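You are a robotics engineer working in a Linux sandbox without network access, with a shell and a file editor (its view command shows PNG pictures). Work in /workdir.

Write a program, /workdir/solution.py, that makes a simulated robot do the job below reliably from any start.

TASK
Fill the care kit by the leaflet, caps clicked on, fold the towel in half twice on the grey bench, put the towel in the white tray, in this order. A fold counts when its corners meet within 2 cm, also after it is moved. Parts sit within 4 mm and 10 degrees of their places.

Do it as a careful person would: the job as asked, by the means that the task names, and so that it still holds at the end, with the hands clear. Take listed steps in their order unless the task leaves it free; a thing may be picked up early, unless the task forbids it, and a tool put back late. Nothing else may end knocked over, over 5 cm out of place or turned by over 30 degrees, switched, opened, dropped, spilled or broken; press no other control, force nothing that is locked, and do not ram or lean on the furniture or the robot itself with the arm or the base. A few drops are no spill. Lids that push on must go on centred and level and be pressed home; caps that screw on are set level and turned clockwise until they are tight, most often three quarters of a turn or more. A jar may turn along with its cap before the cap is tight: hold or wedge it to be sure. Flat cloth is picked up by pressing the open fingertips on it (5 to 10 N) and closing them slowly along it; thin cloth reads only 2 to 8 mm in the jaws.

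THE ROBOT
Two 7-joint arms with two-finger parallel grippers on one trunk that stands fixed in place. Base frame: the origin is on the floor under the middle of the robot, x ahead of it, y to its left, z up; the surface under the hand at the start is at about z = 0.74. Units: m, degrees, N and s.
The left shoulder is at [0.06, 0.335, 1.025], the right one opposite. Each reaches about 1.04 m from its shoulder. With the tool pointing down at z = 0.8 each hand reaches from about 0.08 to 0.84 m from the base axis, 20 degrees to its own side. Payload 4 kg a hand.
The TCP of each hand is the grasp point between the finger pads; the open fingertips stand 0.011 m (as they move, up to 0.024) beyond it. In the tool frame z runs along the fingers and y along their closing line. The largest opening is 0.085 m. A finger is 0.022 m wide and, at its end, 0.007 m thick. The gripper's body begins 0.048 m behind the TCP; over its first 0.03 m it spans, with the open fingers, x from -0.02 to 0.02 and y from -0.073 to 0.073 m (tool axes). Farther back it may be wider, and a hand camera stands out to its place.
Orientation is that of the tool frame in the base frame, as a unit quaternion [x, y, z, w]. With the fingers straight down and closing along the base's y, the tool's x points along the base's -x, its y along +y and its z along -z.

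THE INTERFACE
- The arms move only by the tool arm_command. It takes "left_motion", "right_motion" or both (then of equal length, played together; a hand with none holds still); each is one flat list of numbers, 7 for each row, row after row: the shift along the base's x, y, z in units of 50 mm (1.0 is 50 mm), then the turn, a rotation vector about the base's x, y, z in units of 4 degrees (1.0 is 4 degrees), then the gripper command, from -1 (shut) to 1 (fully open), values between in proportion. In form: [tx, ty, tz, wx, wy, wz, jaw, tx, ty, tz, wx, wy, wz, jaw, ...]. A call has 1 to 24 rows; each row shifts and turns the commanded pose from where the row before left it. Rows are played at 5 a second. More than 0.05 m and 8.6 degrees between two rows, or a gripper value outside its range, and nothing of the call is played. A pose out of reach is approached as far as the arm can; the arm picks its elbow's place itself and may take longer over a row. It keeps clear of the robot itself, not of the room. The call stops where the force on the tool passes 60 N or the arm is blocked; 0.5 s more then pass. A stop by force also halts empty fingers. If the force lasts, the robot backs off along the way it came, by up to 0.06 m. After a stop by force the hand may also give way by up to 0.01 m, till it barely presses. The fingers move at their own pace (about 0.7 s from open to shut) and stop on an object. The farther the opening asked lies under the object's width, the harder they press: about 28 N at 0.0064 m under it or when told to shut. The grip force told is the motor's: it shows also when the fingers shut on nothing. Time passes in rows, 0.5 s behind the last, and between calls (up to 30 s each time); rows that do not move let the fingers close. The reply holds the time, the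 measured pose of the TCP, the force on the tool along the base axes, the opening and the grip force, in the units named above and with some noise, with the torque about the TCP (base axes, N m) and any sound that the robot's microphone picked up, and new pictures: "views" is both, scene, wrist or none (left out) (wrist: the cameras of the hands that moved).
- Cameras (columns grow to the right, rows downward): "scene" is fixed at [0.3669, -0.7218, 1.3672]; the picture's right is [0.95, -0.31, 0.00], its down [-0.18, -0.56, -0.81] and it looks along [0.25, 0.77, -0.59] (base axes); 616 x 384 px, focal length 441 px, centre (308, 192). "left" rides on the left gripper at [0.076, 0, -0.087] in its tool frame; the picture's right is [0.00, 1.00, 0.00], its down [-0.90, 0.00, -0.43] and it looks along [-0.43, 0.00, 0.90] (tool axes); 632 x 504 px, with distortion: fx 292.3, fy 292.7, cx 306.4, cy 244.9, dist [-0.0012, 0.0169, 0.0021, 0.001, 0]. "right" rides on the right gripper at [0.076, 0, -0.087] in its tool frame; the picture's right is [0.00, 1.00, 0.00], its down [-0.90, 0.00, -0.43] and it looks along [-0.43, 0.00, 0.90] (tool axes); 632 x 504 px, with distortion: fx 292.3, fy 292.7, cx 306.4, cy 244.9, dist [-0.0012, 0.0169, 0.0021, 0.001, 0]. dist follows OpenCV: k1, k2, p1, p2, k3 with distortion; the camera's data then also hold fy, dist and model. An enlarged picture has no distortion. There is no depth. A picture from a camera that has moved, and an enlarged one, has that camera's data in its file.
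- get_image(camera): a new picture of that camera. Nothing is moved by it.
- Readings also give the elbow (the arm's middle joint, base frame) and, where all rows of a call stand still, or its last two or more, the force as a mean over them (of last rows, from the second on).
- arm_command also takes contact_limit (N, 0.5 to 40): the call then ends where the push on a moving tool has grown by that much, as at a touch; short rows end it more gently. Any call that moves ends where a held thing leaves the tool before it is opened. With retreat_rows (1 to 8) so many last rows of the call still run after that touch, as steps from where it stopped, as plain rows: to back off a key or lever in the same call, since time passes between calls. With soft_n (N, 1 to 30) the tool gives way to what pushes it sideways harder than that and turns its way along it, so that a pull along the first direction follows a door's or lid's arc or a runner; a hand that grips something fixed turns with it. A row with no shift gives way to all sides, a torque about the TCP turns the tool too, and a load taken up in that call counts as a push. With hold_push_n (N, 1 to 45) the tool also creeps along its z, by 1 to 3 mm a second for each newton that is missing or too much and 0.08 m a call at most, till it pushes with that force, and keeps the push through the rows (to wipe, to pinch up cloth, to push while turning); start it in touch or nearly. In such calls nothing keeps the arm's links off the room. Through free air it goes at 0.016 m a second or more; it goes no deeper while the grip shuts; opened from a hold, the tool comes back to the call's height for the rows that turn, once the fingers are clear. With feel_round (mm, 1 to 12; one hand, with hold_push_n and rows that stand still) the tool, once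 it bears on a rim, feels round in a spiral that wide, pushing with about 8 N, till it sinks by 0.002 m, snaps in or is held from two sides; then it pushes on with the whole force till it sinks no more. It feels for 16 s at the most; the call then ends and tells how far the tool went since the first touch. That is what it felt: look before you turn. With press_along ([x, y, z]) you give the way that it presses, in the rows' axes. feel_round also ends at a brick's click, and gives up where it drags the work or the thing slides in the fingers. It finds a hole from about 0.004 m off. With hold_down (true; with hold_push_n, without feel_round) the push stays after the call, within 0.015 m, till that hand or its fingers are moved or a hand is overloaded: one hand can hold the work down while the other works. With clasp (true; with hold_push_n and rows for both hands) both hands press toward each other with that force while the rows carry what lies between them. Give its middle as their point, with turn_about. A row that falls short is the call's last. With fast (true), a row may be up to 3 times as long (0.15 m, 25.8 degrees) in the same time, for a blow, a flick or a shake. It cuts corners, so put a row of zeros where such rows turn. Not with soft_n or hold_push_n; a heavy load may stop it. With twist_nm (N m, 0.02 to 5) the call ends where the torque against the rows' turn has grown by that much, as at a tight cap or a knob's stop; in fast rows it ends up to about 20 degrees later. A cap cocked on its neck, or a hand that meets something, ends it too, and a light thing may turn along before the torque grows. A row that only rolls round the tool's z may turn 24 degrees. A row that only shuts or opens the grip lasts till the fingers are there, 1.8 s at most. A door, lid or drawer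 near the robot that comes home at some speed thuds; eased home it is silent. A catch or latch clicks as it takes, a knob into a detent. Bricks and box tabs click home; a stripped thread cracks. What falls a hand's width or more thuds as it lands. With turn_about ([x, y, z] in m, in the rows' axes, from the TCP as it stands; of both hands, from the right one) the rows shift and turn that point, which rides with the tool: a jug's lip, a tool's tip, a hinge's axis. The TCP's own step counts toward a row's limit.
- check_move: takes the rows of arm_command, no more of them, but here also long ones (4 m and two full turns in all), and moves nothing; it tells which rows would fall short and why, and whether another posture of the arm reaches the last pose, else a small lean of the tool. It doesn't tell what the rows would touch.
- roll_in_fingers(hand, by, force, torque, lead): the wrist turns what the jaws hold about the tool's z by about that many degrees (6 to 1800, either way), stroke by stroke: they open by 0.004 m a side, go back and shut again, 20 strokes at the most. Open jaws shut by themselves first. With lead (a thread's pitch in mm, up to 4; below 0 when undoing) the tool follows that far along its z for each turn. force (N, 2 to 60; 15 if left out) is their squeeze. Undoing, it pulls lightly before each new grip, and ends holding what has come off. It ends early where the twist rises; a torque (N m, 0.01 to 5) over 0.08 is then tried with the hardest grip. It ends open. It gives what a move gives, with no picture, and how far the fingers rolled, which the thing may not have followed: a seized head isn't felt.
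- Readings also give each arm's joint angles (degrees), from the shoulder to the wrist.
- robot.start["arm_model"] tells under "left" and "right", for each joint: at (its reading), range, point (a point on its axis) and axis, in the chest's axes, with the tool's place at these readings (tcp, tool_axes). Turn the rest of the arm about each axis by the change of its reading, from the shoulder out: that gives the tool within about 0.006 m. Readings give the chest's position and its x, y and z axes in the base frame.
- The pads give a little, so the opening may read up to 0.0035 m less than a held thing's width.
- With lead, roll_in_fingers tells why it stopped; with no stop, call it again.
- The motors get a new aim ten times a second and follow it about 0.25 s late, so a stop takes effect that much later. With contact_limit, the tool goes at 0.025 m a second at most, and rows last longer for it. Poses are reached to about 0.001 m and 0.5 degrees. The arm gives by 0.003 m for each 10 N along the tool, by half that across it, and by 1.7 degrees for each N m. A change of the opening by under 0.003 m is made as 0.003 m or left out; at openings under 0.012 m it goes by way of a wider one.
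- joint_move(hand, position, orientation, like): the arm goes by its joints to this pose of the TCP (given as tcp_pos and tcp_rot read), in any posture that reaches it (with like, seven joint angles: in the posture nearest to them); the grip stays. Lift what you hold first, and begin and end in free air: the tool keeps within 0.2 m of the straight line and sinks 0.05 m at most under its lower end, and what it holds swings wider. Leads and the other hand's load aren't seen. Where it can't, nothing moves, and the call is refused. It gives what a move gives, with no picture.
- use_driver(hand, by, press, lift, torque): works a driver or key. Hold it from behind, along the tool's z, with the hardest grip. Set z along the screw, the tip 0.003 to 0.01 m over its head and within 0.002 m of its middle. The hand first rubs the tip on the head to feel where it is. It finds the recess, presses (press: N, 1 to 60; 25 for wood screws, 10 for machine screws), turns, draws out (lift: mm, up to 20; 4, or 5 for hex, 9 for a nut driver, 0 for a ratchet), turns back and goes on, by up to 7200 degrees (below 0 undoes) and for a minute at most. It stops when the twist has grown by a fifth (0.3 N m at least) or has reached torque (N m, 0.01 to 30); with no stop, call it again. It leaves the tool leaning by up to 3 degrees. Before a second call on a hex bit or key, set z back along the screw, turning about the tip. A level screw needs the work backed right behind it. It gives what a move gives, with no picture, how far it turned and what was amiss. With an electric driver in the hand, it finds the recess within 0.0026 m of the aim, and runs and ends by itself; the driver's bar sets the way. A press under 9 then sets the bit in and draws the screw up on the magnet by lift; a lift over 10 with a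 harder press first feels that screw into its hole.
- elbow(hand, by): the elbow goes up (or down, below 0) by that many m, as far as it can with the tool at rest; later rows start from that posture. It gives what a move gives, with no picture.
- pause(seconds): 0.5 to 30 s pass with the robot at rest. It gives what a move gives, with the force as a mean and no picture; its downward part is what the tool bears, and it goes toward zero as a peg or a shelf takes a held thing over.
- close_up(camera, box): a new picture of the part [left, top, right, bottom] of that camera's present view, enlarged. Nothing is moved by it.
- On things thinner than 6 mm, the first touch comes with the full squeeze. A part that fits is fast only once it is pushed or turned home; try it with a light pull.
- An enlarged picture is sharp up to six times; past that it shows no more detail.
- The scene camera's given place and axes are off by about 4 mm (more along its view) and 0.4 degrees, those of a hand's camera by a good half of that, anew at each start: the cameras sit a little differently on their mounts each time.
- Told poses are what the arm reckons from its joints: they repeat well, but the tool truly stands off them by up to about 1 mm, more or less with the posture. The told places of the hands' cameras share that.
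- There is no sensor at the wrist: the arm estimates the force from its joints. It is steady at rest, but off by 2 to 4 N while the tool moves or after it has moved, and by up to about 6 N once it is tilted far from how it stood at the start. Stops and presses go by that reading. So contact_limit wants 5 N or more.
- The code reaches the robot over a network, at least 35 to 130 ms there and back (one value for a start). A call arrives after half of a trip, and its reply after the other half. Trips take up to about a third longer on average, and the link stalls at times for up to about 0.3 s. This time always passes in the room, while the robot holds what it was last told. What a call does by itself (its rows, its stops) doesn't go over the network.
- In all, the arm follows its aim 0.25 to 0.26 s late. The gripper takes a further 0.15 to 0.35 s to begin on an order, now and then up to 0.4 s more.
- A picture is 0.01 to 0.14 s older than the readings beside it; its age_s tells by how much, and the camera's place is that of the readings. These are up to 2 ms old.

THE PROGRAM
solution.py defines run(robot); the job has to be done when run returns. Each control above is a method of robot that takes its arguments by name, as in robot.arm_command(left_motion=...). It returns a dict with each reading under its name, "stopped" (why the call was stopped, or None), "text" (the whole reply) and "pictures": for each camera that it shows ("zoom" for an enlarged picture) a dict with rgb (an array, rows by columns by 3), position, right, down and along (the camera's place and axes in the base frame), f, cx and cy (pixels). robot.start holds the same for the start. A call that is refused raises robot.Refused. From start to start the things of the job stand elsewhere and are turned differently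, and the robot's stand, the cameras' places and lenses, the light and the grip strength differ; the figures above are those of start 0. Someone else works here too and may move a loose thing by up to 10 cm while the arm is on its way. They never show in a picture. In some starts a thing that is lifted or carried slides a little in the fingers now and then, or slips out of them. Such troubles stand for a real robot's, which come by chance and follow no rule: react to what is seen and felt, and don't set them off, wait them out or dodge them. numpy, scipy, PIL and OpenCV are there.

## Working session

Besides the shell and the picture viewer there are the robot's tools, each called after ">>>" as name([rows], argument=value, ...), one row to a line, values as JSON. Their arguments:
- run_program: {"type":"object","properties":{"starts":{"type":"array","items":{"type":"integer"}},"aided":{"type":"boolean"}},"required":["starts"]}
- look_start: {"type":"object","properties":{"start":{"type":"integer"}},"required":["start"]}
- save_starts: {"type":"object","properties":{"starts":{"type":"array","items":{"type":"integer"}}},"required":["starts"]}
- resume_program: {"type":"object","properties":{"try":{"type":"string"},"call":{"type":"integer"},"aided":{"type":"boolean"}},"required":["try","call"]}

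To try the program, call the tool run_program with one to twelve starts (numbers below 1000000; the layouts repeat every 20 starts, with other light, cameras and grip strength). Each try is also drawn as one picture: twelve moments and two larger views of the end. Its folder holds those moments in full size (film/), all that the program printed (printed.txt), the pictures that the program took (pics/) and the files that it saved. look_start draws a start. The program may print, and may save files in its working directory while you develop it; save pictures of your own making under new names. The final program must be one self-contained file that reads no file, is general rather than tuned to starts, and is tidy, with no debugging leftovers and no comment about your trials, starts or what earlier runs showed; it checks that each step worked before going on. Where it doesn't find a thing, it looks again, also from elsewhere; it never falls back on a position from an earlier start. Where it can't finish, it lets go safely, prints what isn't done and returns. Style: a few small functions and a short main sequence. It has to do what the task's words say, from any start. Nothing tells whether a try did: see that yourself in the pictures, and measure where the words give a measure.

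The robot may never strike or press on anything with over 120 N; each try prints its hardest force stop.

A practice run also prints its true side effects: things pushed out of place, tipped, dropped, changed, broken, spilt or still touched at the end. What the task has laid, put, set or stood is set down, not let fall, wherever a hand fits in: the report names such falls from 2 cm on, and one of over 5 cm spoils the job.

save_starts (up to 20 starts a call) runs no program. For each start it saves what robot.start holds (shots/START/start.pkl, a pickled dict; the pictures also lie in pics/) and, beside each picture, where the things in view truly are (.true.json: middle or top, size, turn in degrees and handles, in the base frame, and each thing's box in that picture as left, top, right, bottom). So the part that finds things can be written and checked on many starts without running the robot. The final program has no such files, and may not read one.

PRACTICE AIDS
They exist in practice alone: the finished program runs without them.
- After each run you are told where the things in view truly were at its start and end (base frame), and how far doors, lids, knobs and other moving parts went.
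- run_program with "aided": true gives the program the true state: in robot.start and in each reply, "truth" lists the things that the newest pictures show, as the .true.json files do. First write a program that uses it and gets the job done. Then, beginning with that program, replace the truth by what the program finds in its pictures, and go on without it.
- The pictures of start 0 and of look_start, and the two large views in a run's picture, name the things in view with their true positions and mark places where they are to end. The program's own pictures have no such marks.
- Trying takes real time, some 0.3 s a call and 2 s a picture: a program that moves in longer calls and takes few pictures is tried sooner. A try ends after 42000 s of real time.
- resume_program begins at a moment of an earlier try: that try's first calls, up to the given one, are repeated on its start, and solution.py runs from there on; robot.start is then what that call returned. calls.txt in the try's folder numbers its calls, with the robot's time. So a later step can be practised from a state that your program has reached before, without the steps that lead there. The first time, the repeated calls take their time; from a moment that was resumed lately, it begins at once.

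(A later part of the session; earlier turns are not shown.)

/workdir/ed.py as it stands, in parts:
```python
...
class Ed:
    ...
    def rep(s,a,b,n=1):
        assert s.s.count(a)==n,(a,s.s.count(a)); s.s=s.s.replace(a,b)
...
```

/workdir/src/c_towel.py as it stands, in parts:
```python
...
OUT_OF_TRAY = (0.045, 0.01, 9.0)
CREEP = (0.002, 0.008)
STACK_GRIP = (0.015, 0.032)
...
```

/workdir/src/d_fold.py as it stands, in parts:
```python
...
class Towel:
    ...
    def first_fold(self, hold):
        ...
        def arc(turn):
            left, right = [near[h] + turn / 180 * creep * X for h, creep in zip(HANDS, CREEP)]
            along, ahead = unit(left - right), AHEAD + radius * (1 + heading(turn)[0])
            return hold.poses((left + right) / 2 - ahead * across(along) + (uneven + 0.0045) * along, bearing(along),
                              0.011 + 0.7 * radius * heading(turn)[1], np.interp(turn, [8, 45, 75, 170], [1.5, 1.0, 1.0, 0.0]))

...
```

```bash
cd /workdir && cp src_083b/c_towel.py src/c_towel.py && python3 - <<'E'
from ed import Ed
with Ed('src/d_fold.py') as e:
    e.rep('(uneven + 0.0045) * along','(uneven + CREEP_ASIDE) * along')
with Ed('src/c_towel.py') as e:
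    e.rep('CREEP = (0.002, 0.008)','CREEP, CREEP_ASIDE = (0.002, 0.01), 0.0035')
E
python3 make_final.py; diff final_081.py final.py; sed -n 1,330p final.py
```

```text
never used: []
1990 lines; longest 163
1089a1090
> CREEP, CREEP_ASIDE = (0.002, 0.01), 0.0035
1243a1245,1251
> def outer_corner(points, corner):
>     """The corner in which the outermost edges of all the layers at a corner would meet."""
>     axes = np.array([corner.point(1, 0), corner.point(0, 1)]) - corner.place
>     local = (points - corner.place) @ axes.T
>     return corner.place + [local[np.abs(local[:, 1 - k]) < reach, k].min() for k, reach in enumerate((0.015, 0.03))] @ axes
> 
> 
1358d1365
<     inset = {"left": 0.026, "right": 0.026}
1365c1372
<         left, right = [t.place + self.inset[h] * t.inward for h, t in self.ends.items()]
---
>         left, right = [t.place + 0.026 * t.inward for t in self.ends.values()]
1439c1446
<         self.flat = self.missed = False
---
>         self.flat = self.missed = self.snagged = False
1509c1516
<     def find(self, corner, reach):
---
>     def find(self, corner, reach, layered=False):
1511c1518,1519
<         tip = tip_near(self.shape_below(corner.point(0.02, 0.02))[0], corner.place, heading(corner.angle - SIDE[corner.hand] * 45), reach)
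---
>         points = self.shape_below(corner.point(0.02, 0.02))[0]
>         tip = tip_near(points, corner.place, heading(corner.angle - SIDE[corner.hand] * 45), reach)
1514c1522,1523
<         return Corner(corner.hand, tip.place, wrap(bearing(tip.inward) + SIDE[corner.hand] * 45))
---
>         place = outer_corner(points, Corner(corner.hand, tip.place, corner.angle)) if layered else tip.place
>         return Corner(corner.hand, place, wrap(bearing(tip.inward) + SIDE[corner.hand] * 45))
1651a1661
>         self.snagged = True
1762c1772
<         self.flat = False
---
>         self.flat = self.snagged = False
1768c1778
<         """Lay the towel out till its near corners are clean. Returns them."""
---
>         """Lay the towel out till its near corners are clean, and anew if the left hand got no grip on it. Returns them."""
1775c1785
<             if corners:
---
>             if corners and not self.snagged:
1828c1838
<             left, right = [near[h] + turn / 180 * creep * X for h, creep in zip(HANDS, (0.002, 0.01))]
---
>             left, right = [near[h] + turn / 180 * creep * X for h, creep in zip(HANDS, CREEP)]
1830c1840
<             return hold.poses((left + right) / 2 - ahead * across(along) + uneven * along, bearing(along),
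---
>             return hold.poses((left + right) / 2 - ahead * across(along) + (uneven + CREEP_ASIDE) * along, bearing(along),
1855c1865
<             near = self.find(Corner("right", end - 0.285 * Y, 0.0), 0.05).place
---
>             near = self.find(Corner("right", end - 0.285 * Y, 0.0), 0.05, layered=True).place
1859c1869
<         goal = corners.point(start[0] - end[0] - 0.002, end[1] - start[1] - 0.0065)
---
>         goal = corners.point(start[0] - end[0] - 0.002, end[1] - start[1] - 0.009)
"""Fill the care kit, fold the towel twice and lay it in the tray."""
import collections
import itertools

import cv2
import numpy as np
from scipy import ndimage
from scipy.optimize import least_squares
from scipy.spatial.transform import Rotation

HANDS = ("left", "right")
SIDE = {"left": 1.0, "right": -1.0}
SHOULDER = {"left": np.array([0.06, 0.335, 1.025]), "right": np.array([0.06, -0.335, 1.025])}
WRIST_TO_TCP = 0.31
ARM_FOLDED, ARM_REACH = 0.262, 0.715
UPPER_ARM, FOREARM = 0.42, 0.315
OPEN = 0.085
BENCH_Z = 0.74
CAMERA_IN_TOOL = np.array([0.076, 0.0, -0.087])
CAMERA_PITCH = 25.5
UP = np.array([0.0, 0.0, 1.0])
FINGERS_DOWN = Rotation.from_quat([0.0, 1.0, 0.0, 0.0])
FELL_SHORT = "the arm fell short"
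STEPS = ("fill the kit", "fold the towel twice", "put the towel in the tray")


class Failed(Exception):
    """A step of the job cannot be finished."""


# ---------------------------------------------------------------- geometry

def unit(v):
    return np.asarray(v, float) / max(np.linalg.norm(v), 1e-9)


def heading(degrees):
    return np.array([np.cos(np.radians(degrees)), np.sin(np.radians(degrees))])


def bearing(v):
    return float(np.degrees(np.arctan2(v[1], v[0])))


def wrap(degrees):
    return (degrees + 180.0) % 360.0 - 180.0


def across(v):
    return np.array([-v[1], v[0]])


def from_frame(frame, xy):
    """Base-frame places of points that are given in a frame (x, y, yaw)."""
    xy = np.asarray(xy, float)
    return frame[:2] + xy[..., :1] * heading(frame[2]) + xy[..., 1:2] * heading(frame[2] + 90)


def to_frame(frame, xy):
    return (np.asarray(xy)[..., :2] - frame[:2]) @ np.array([heading(frame[2]), heading(frame[2] + 90)]).T


def at_height(xy, z):
    xy = np.asarray(xy, float)[..., :2]
    return np.concatenate([xy, np.broadcast_to(z, xy.shape[:-1])[..., None]], axis=-1)


# ---------------------------------------------------------------- motion
# A pose is [x, y, z, yaw, lean x, lean y, opening]. The yaw is not wrapped, so that it also
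# says which way round the wrist turns; at 180 the camera is on the far side of the hand.
# The lean is the horizontal direction, in degrees, that the fingers point to.

def pose(position, yaw, lean=(0.0, 0.0), opening=OPEN):
    return np.array([*position, yaw, *lean, opening], float)


def changed(p, shift=(0.0, 0.0, 0.0), z=None, opening=None):
    p = p.copy()
    p[:3] += shift
    p[2] = p[2] if z is None else z
    p[6] = p[6] if opening is None else opening
    return p


def rotation(p):
    lean = Rotation.from_rotvec([p[5], -p[4], 0.0], degrees=True)
    return lean * Rotation.from_euler("z", p[3], degrees=True) * FINGERS_DOWN


def finger_length(opening):
    """How far the fingertips stand beyond the TCP; the linkage pushes them out as it shuts."""
    return np.sqrt(0.0575 ** 2 - (opening / 2 - 0.0055) ** 2) - 0.033


def fingertip(p, side=0.0):
    """The point between the fingertips or, with a side, the end of that pad."""
    return p[:3] + rotation(p).apply([0.0, side * p[6] / 2, finger_length(p[6])])


def easy_yaw(hand, xy):
    """The yaw at which the last joint is in the middle of its range."""
    return 180.0 + bearing(np.asarray(xy)[:2] - SHOULDER[hand][:2])


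def stretch(hand, p, shifts=0.0):
    """Distance from the shoulder to the wrist, also with the pose shifted."""
    return np.linalg.norm(p[:3] + shifts - WRIST_TO_TCP * rotation(p).apply(UP) - SHOULDER[hand], axis=-1)


def at_ease(hand, p):
    """Whether the arm reaches a pose without standing its upper arm on end."""
    return ARM_FOLDED + 0.01 < stretch(hand, p) < ARM_REACH and stretch(hand, p, -UPPER_ARM * UP) > FOREARM + 0.03


def within_reach(hand, p, outward=None):
    """The pose, with the fingers leant away from the shoulder or toward it as far as the arm needs."""
    p = p.copy()
    outward = unit(p[:2] - SHOULDER[hand][:2]) if outward is None else outward
    for _ in range(45):
        p[4:6] += outward * (int(stretch(hand, p) > ARM_REACH) - int(stretch(hand, p) < ARM_FOLDED))
    return p


def rows(start, path):
    """The rows of arm_command that lead from a pose through the poses of a path."""
    numbers = []
    for last, p in zip([start, *path], path):
        turn = (rotation(p) * rotation(last).inv()).as_rotvec(degrees=True)
        numbers += [*(p[:3] - last[:3]) / 0.05, *turn / 4, np.clip(2 * p[6] / OPEN - 1, -1, 1)]
    return [float(v) for v in numbers]


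class Arms:
    """Keeps the commanded pose of both hands and turns poses into rows."""

    def __init__(self, robot):
        self.robot = robot
        self.reply = robot.start
        self.pose = {}
        self.snaps = 0
        self.mount = {hand: np.zeros(6) for hand in HANDS}
        for hand in HANDS:
            yaw = easy_yaw(hand, self.position(hand)) - SIDE[hand] * self.reply[hand + "_joint angles"][6]
            self.pose[hand] = pose(self.position(hand), yaw, opening=min(self.width(hand), OPEN))
            self.sync(hand)

    def position(self, hand):
        return np.array(self.reply[hand + "_tcp_pos"])

    def force(self, hand):
        return np.array(self.reply[hand + "_force"])

    def width(self, hand):
        return self.reply[hand + "_gripper_width"]

    def sync(self, hand):
        """Take the measured pose as the commanded one."""
        old = self.pose[hand]
        turn = Rotation.from_quat(self.reply[hand + "_tcp_rot"])
        along = turn.apply(UP)
        lean = unit(along[:2]) * np.degrees(np.arccos(min(-along[2], 1.0)))
        rest = rotation(pose(UP, 0.0, lean)).inv() * turn
        yaw = -bearing(rest.apply([1.0, 0.0, 0.0]))
        self.pose[hand] = pose(self.position(hand), old[3] + wrap(yaw - old[3]), lean, old[6])

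    def send(self, paths, options):
        """One call with a pose a row for each hand in paths. Returns why it did not get to their end, if so."""
        self.reply = self.robot.arm_command(**{h + "_motion": rows(self.pose[h], path) for h, path in paths.items()}, **options)
        self.pose.update({h: path[-1].copy() for h, path in paths.items()})
        self.snaps += "snap" in self.reply["text"]
        why = self.reply["stopped"] or (FELL_SHORT if any(map(self.astray, paths)) else None)
        for hand in paths if why else ():
            self.sync(hand)
        return why

    def play(self, paths, **options):
        """Play paths of any length; an arm that falls short gets a second try."""
        for first in range(0, len(next(iter(paths.values()))), 24):
            part = {h: path[first:first + 24] for h, path in paths.items()}
            why = self.send(part, options)
            if why == FELL_SHORT:
                again = self.lines([{h: path[-1] for h, path in part.items()}], 0.03, 2)
                why = self.send({h: path[:24] for h, path in again.items()}, options)
            if why:
                return why
        return None

    def astray(self, hand):
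        """Whether the hand is off its commanded pose without pressing on something."""
        turn = Rotation.from_quat(self.reply[hand + "_tcp_rot"]) * rotation(self.pose[hand]).inv()
        off = np.linalg.norm(self.position(hand) - self.pose[hand][:3]) > 0.008 or turn.magnitude() > np.radians(6)
        return off and np.linalg.norm(self.force(hand)) < 9

    def lines(self, goals, step, rest):
        """Paths that go straight through the goals, each a dict of poses by hand, then stand for rest rows."""
        paths = {hand: [self.pose[hand]] for hand in goals[0]}
        for goal in goals:
            spans = [np.abs(goal[hand] - path[-1]) for hand, path in paths.items()]
            count = max(max(np.linalg.norm(s[:3]) / step, (s[3] + np.linalg.norm(s[4:6])) / 8.4) for s in spans)
            for hand, path in paths.items():
                path += list(np.linspace(path[-1], goal[hand], max(int(np.ceil(count - 1e-6)), 1) + 1)[1:])
        return {hand: path[1:] + path[-1:] * rest for hand, path in paths.items()}

    def move(self, *goals, step=0.04, rest=0, **options):
        return self.play(self.lines(goals, step, rest), **options)

    def go(self, hand, *poses, **options):
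        return self.move(*[{hand: p} for p in poses], **options)

    def reaches(self, *goals):
        """Whether the hands could go straight through the goals, eight at the most."""
        motions = {}
        for hand in goals[0]:
            nodes = [self.pose[hand]] + [goal[hand] for goal in goals]
            motions[hand + "_motion"] = rows(nodes[0], [p for a, b in zip(nodes, nodes[1:]) for p in np.linspace(a, b, 4)[1:]])
        try:
            return "short" not in self.robot.check_move(**motions)["text"]
        except self.robot.Refused:
            return False

    def twisted(self, hand):
        """Whether the arm has wound itself round its shoulder or has turned its wrist over."""
        joints, p = self.reply[hand + "_joint angles"], self.pose[hand]
        toward = -SIDE[hand] * bearing(p[:3] - WRIST_TO_TCP * rotation(p).apply(UP) - SHOULDER[hand])
        return joints[1] < 0 or abs(joints[0] - toward) > 75 or joints[5] < 0

    def untwist(self, hand, p=None):
        """If the arm is twisted, go by its joints to a pose, or to the present one, in the usual posture."""
        if not self.twisted(hand):
            return
        p = self.pose[hand] if p is None else p
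        wrist = p[:3] - WRIST_TO_TCP * rotation(p).apply(UP)
        like = [-SIDE[hand] * bearing(wrist - SHOULDER[hand]) - 15, 25, -25, 100, 10, 60, SIDE[hand] * (easy_yaw(hand, wrist) - p[3])]
        try:
            self.reply = self.robot.joint_move(hand=hand, position=p[:3].tolist(), orientation=rotation(p).as_quat().tolist(),
                                               like=[float(np.clip(j, -170, 170)) for j in like])
        except self.robot.Refused:
            return
        self.pose[hand] = changed(p, opening=self.pose[hand][6])
        self.sync(hand)

    def seen(self, hand):
        """The hand's picture from the end of the last move."""
        picture = self.reply.get("pictures", {}).get(hand) or self.robot.get_image(camera=hand)["pictures"][hand]
        return remounted(picture, self.mount[hand])

    def close_up(self, hand, picture, point, half):
        """An enlarged picture of what lies within half of a point in the hand's present picture."""
        size = np.clip(half * picture["f"] / np.linalg.norm(point - picture["position"]), 40, 200) * np.array([1.25, 1.0])
        middle = np.clip(project(picture, point), size, picture["rgb"].shape[1::-1] - size)
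        reply = self.robot.close_up(camera=hand, box=[int(v) for v in (*middle - size, *middle + size)])
        return remounted(reply["pictures"]["zoom"], self.mount[hand])


# ---------------------------------------------------------------- pictures

def project(picture, points):
    """Pixels of points in the base frame."""
    d = np.asarray(points, float) - picture["position"]
    depth = np.maximum(d @ picture["along"], 1e-3)
    x, y = d @ picture["right"] / depth, d @ picture["down"] / depth
    if "dist" in picture:
        k1, k2, p1, p2, k3 = picture["dist"]
        r2 = np.minimum(x * x + y * y, 4.0)
        gain = 1 + r2 * (k1 + r2 * (k2 + r2 * k3))
        x, y = (x * gain + 2 * p1 * x * y + p2 * (r2 + 2 * x * x),
                y * gain + p1 * (r2 + 2 * y * y) + 2 * p2 * x * y)
    return np.stack([picture["cx"] + picture["f"] * x, picture["cy"] + picture.get("fy", picture["f"]) * y], axis=-1)


def triangulate(pictures, pixels, guess):
    """The point that is seen at a pixel of each picture, and by how much the lines of sight miss it."""
    def misses(point):
        return np.concatenate([(project(p, point) - pixel) / p["f"] * np.linalg.norm(guess - p["position"]) for p, pixel in zip(pictures, pixels)])

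    fit = least_squares(misses, guess, method="lm")
    return fit.x, np.abs(fit.fun).max()


def sample(image, pixels, outside=0.0):
    """Values of an image at pixels (rows by columns by 2) that count from the picture's corner."""
    pixels = (pixels - 0.5).astype(np.float32)
    return cv2.remap(image, pixels[..., 0], pixels[..., 1], cv2.INTER_LINEAR,
                     borderMode=cv2.BORDER_CONSTANT, borderValue=[outside] * 4)


class Plan:
    """A square grid on a level plane; the first index runs along x, the second along y."""

    def __init__(self, centre, half, cell, z):
        self.cell, self.z = cell, z
        self.size = 2 * int(round(half / cell)) + 1
        self.origin = np.asarray(centre, float)[:2] - cell * (self.size // 2)
        self.points = at_height(self.place(np.moveaxis(np.indices((self.size, self.size)), 0, -1)), z)

    def place(self, index):
        return self.origin + self.cell * np.asarray(index)

    def index(self, xy):
        return (np.asarray(xy)[..., :2] - self.origin) / self.cell

    def draw(self, picture, image, outside=0.0):
        return sample(image, project(picture, self.points), outside)


def remounted(picture, mount):
    """The picture with its camera shifted and turned in its own axes."""
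    axes = np.array([picture["right"], picture["down"], picture["along"]])
    right, down, along = Rotation.from_rotvec(mount[3:]).as_matrix().T @ axes
    return dict(picture, position=picture["position"] + mount[:3] @ axes, right=right, down=down, along=along)


def in_view(picture, pixels):
    """Which pixels lie in the picture and clear of the fingers."""
    rows, columns = picture["rgb"].shape[:2]
    fingers = (pixels[..., 1] > picture["cy"] + 25) & ("dist" in picture)
    return (pixels > 2).all(axis=-1) & (pixels < [columns - 2, rows - 2]).all(axis=-1) & ~fingers


def steps_seen(picture, frame, model, reach):
    """Where the steps from dark to light of a model (rows of x, y, z and the way to the light side) are seen:
    model points, pixels and normals in m a pixel. Also how many of the model's points were in view."""
    model = np.array(model)
    points = at_height(from_frame(frame, model), model[:, 2])
    outward = at_height(from_frame(frame * [0, 0, 1], model[:, 3:]), 0.0)
    offsets = np.linspace(-reach, reach, 41)
    lines = project(picture, points[:, None] + offsets[:, None] * outward[:, None])
    rise = np.gradient(sample(cv2.GaussianBlur(picture["rgb"].mean(axis=2), (0, 0), 0.7), lines), offsets, axis=1)
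    peak = rise.argmax(axis=1)
    weight = np.maximum(rise - 0.5 * rise.max(axis=1, keepdims=True), 0) * (np.abs(offsets - offsets[peak, None]) < 0.0015)
```

```bash
cd /workdir && ls && wc -l final.py final_081.py solution.py && cmp solution.py final_081.py && echo same && diff final.py final_081.py | head -200
```

```text
__pycache__
build.sh
cal011.pkl
cv.py
dev.py
dr.py
drape.py
ed.py
exp_air.py
exp_air2.py
exp_air3.py
exp_face.py
exp_flap.py
exp_fold.py
exp_fold2.py
exp_grip.py
exp_kit1.py
exp_kit2.py
exp_kit20.py
exp_lab.py
exp_lay.py
exp_pat.py
exp_reach.py
exp_reach2.py
exp_reach3.py
exp_reach4.py
exp_rel.py
exp_rel2.py
exp_towel1.py
exp_towel10.py
exp_towel11.py
exp_towel12.py
exp_towel13.py
exp_towel14.py
exp_towel15.py
exp_towel16.py
exp_towel17.py
exp_towel18.py
exp_towel19.py
exp_towel2.py
exp_towel20.py
exp_towel21.py
exp_towel22.py
exp_towel23.py
exp_towel3.py
exp_towel4.py
exp_towel5.py
exp_towel6.py
exp_towel7.py
exp_towel8.py
exp_towel9.py
f2.py
f3.py
fake.py
final.py
final_063.py
final_081.py
flank_set.pkl
flank_set.py
fold1_pics.json
freeze.sh
j2.py
j3.py
jl.py
js.py
k10.py
k9.py
kd.py
kin.py
kl.py
lg.py
lib0.py
lk.py
lv.py
m1.py
m2.py
m3.py
m4.py
make_final.py
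mont.py
old_a_base1.py
old_b_kit1.py
old_c_towel1.py
old_c_towel2.py
old_c_towel3.py
old_c_towel4.py
old_c_towel5.py
old_c_towel6.py
old_c_towel7.py
old_src10
old_src11
old_src12
old_src13
old_src14
old_src15
old_src16
old_src17
old_src18
old_src19
old_src8
old_src9
pe.py
pf.py
pics
pv.py
pv2.py
pv3.py
queue.txt
runs
shots
smoke_towel.py
sol.py
sol_062.py
sol_070.py
sol_077.py
sol_078.py
sol_079.py
sol_080.py
sol_082.py
sol_083.py
sol_084.py
sol_085.py
solution.py
src
src_062
src_063
src_070
src_077
src_078
src_079
src_080
src_081
src_082
src_083
src_083b
src_084
src_085
src_pre_fallen
start0
states079.pkl
t1.py
t10.py
t11.py
t11b.py
t11h.py
t12.py
t13.py
t14.py
t15.py
t16.py
t17.py
t18.py
t19.py
t2.py
t20.py
t21.py
t22.py
t23.py
t24.py
t25.py
t26.py
t27.py
t28.py
t29.py
t3.py
t30.py
t31.py
t32.py
t33.py
t34.py
t35.py
t36.py
t37.py
t38.py
t39.py
t4.py
t40.py
t41.py
t42.py
t43.py
t44.py
t45.py
t46.py
t47.py
t48.py
t5.py
t50.py
t51.py
t52.py
t53.py
t54.py
t55.py
t56.py
t57.py
t58.py
t59.py
t6.py
t60.py
t61.py
t62.py
t63.py
t64.py
t65.py
t66.py
t67.py
t68.py
t69.py
t7.py
t70.py
t71.py
t8.py
t9.py
tl.py
tl2.py
trays.json
truth.py
v1.py
v2.py
v3.py
v5.py
variant.py
viz
vz.py
z1.py
z2.py
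  1990 final.py
  1980 final_081.py
  1980 solution.py
  5950 total
same
1090d1089
< CREEP, CREEP_ASIDE = (0.002, 0.01), 0.0035
1245,1251d1243
< def outer_corner(points, corner):
<     """The corner in which the outermost edges of all the layers at a corner would meet."""
<     axes = np.array([corner.point(1, 0), corner.point(0, 1)]) - corner.place
<     local = (points - corner.place) @ axes.T
<     return corner.place + [local[np.abs(local[:, 1 - k]) < reach, k].min() for k, reach in enumerate((0.015, 0.03))] @ axes
< 
< 
1365a1358
>     inset = {"left": 0.026, "right": 0.026}
1372c1365
<         left, right = [t.place + 0.026 * t.inward for t in self.ends.values()]
---
>         left, right = [t.place + self.inset[h] * t.inward for h, t in self.ends.items()]
1446c1439
<         self.flat = self.missed = self.snagged = False
---
>         self.flat = self.missed = False
1516c1509
<     def find(self, corner, reach, layered=False):
---
>     def find(self, corner, reach):
1518,1519c1511
<         points = self.shape_below(corner.point(0.02, 0.02))[0]
<         tip = tip_near(points, corner.place, heading(corner.angle - SIDE[corner.hand] * 45), reach)
---
>         tip = tip_near(self.shape_below(corner.point(0.02, 0.02))[0], corner.place, heading(corner.angle - SIDE[corner.hand] * 45), reach)
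1522,1523c1514
<         place = outer_corner(points, Corner(corner.hand, tip.place, corner.angle)) if layered else tip.place
<         return Corner(corner.hand, place, wrap(bearing(tip.inward) + SIDE[corner.hand] * 45))
---
>         return Corner(corner.hand, tip.place, wrap(bearing(tip.inward) + SIDE[corner.hand] * 45))
1661d1651
<         self.snagged = True
1772c1762
<         self.flat = self.snagged = False
---
>         self.flat = False
1778c1768
<         """Lay the towel out till its near corners are clean, and anew if the left hand got no grip on it. Returns them."""
---
>         """Lay the towel out till its near corners are clean. Returns them."""
1785c1775
<             if corners and not self.snagged:
---
>             if corners:
1838c1828
<             left, right = [near[h] + turn / 180 * creep * X for h, creep in zip(HANDS, CREEP)]
---
>             left, right = [near[h] + turn / 180 * creep * X for h, creep in zip(HANDS, (0.002, 0.01))]
1840c1830
<             return hold.poses((left + right) / 2 - ahead * across(along) + (uneven + CREEP_ASIDE) * along, bearing(along),
---
>             return hold.poses((left + right) / 2 - ahead * across(along) + uneven * along, bearing(along),
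1865c1855
<             near = self.find(Corner("right", end - 0.285 * Y, 0.0), 0.05, layered=True).place
---
>             near = self.find(Corner("right", end - 0.285 * Y, 0.0), 0.05).place
1869c1859
<         goal = corners.point(start[0] - end[0] - 0.002, end[1] - start[1] - 0.009)
---
>         goal = corners.point(start[0] - end[0] - 0.002, end[1] - start[1] - 0.0065)
```

```bash
cd /workdir && cp final.py final_086.py && cp final.py solution.py && cp -r src src_086 && python3 -m py_compile solution.py && echo ok && cat t62.py | head -40
```

```text
ok
"""corner spread from END corner lists"""
import numpy as np,itertools
E={382:[[0.496,-0.181,0.747],[0.497,-0.181,0.751],[0.5,-0.18,0.752],[0.496,-0.178,0.745]],
383:[[0.421,-0.53,0.747],[0.445,-0.519,0.748],[0.422,-0.522,0.747],[0.421,-0.53,0.745]],
384:[[0.35,-0.434,0.749],[0.351,-0.431,0.751],[0.362,-0.429,0.751],[0.356,-0.439,0.745]],
385:[[0.389,-0.487,0.751],[0.38,-0.452,0.752],[0.389,-0.459,0.75],[0.39,-0.475,0.745]],
386:[[0.448,-0.328,0.748],[0.45,-0.319,0.755],[0.456,-0.328,0.751],[0.454,-0.312,0.745]],
387:[[0.77,-0.378,0.75],[0.779,-0.394,0.756],[0.77,-0.389,0.755],[0.77,-0.392,0.745]],
388:[[0.255,-0.551,0.748],[0.248,-0.537,0.747],[0.247,-0.543,0.748],[0.244,-0.54,0.745]],
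389:[[0.448,-0.059,0.746],[0.449,-0.06,0.755],[0.452,-0.059,0.755],[0.45,-0.058,0.745]],
390:[[0.278,-0.478,0.748],[0.277,-0.48,0.751],[0.285,-0.477,0.752],[0.279,-0.49,0.745]],
391:[[0.528,-0.276,0.749],[0.529,-0.283,0.747],[0.529,-0.284,0.75],[0.521,-0.273,0.745]],
392:[[0.275,-0.407,0.746],[0.272,-0.403,0.757],[0.271,-0.4,0.757],[0.277,-0.401,0.745]],
393:[[0.373,-0.48,0.749],[0.375,-0.477,0.755],[0.38,-0.473,0.751],[0.384,-0.478,0.745]]}
for s,c in E.items():
    c=np.array(c)*1000; print(s,round(max(np.linalg.norm(a-b) for a,b in itertools.combinations(c,2)),1))
```

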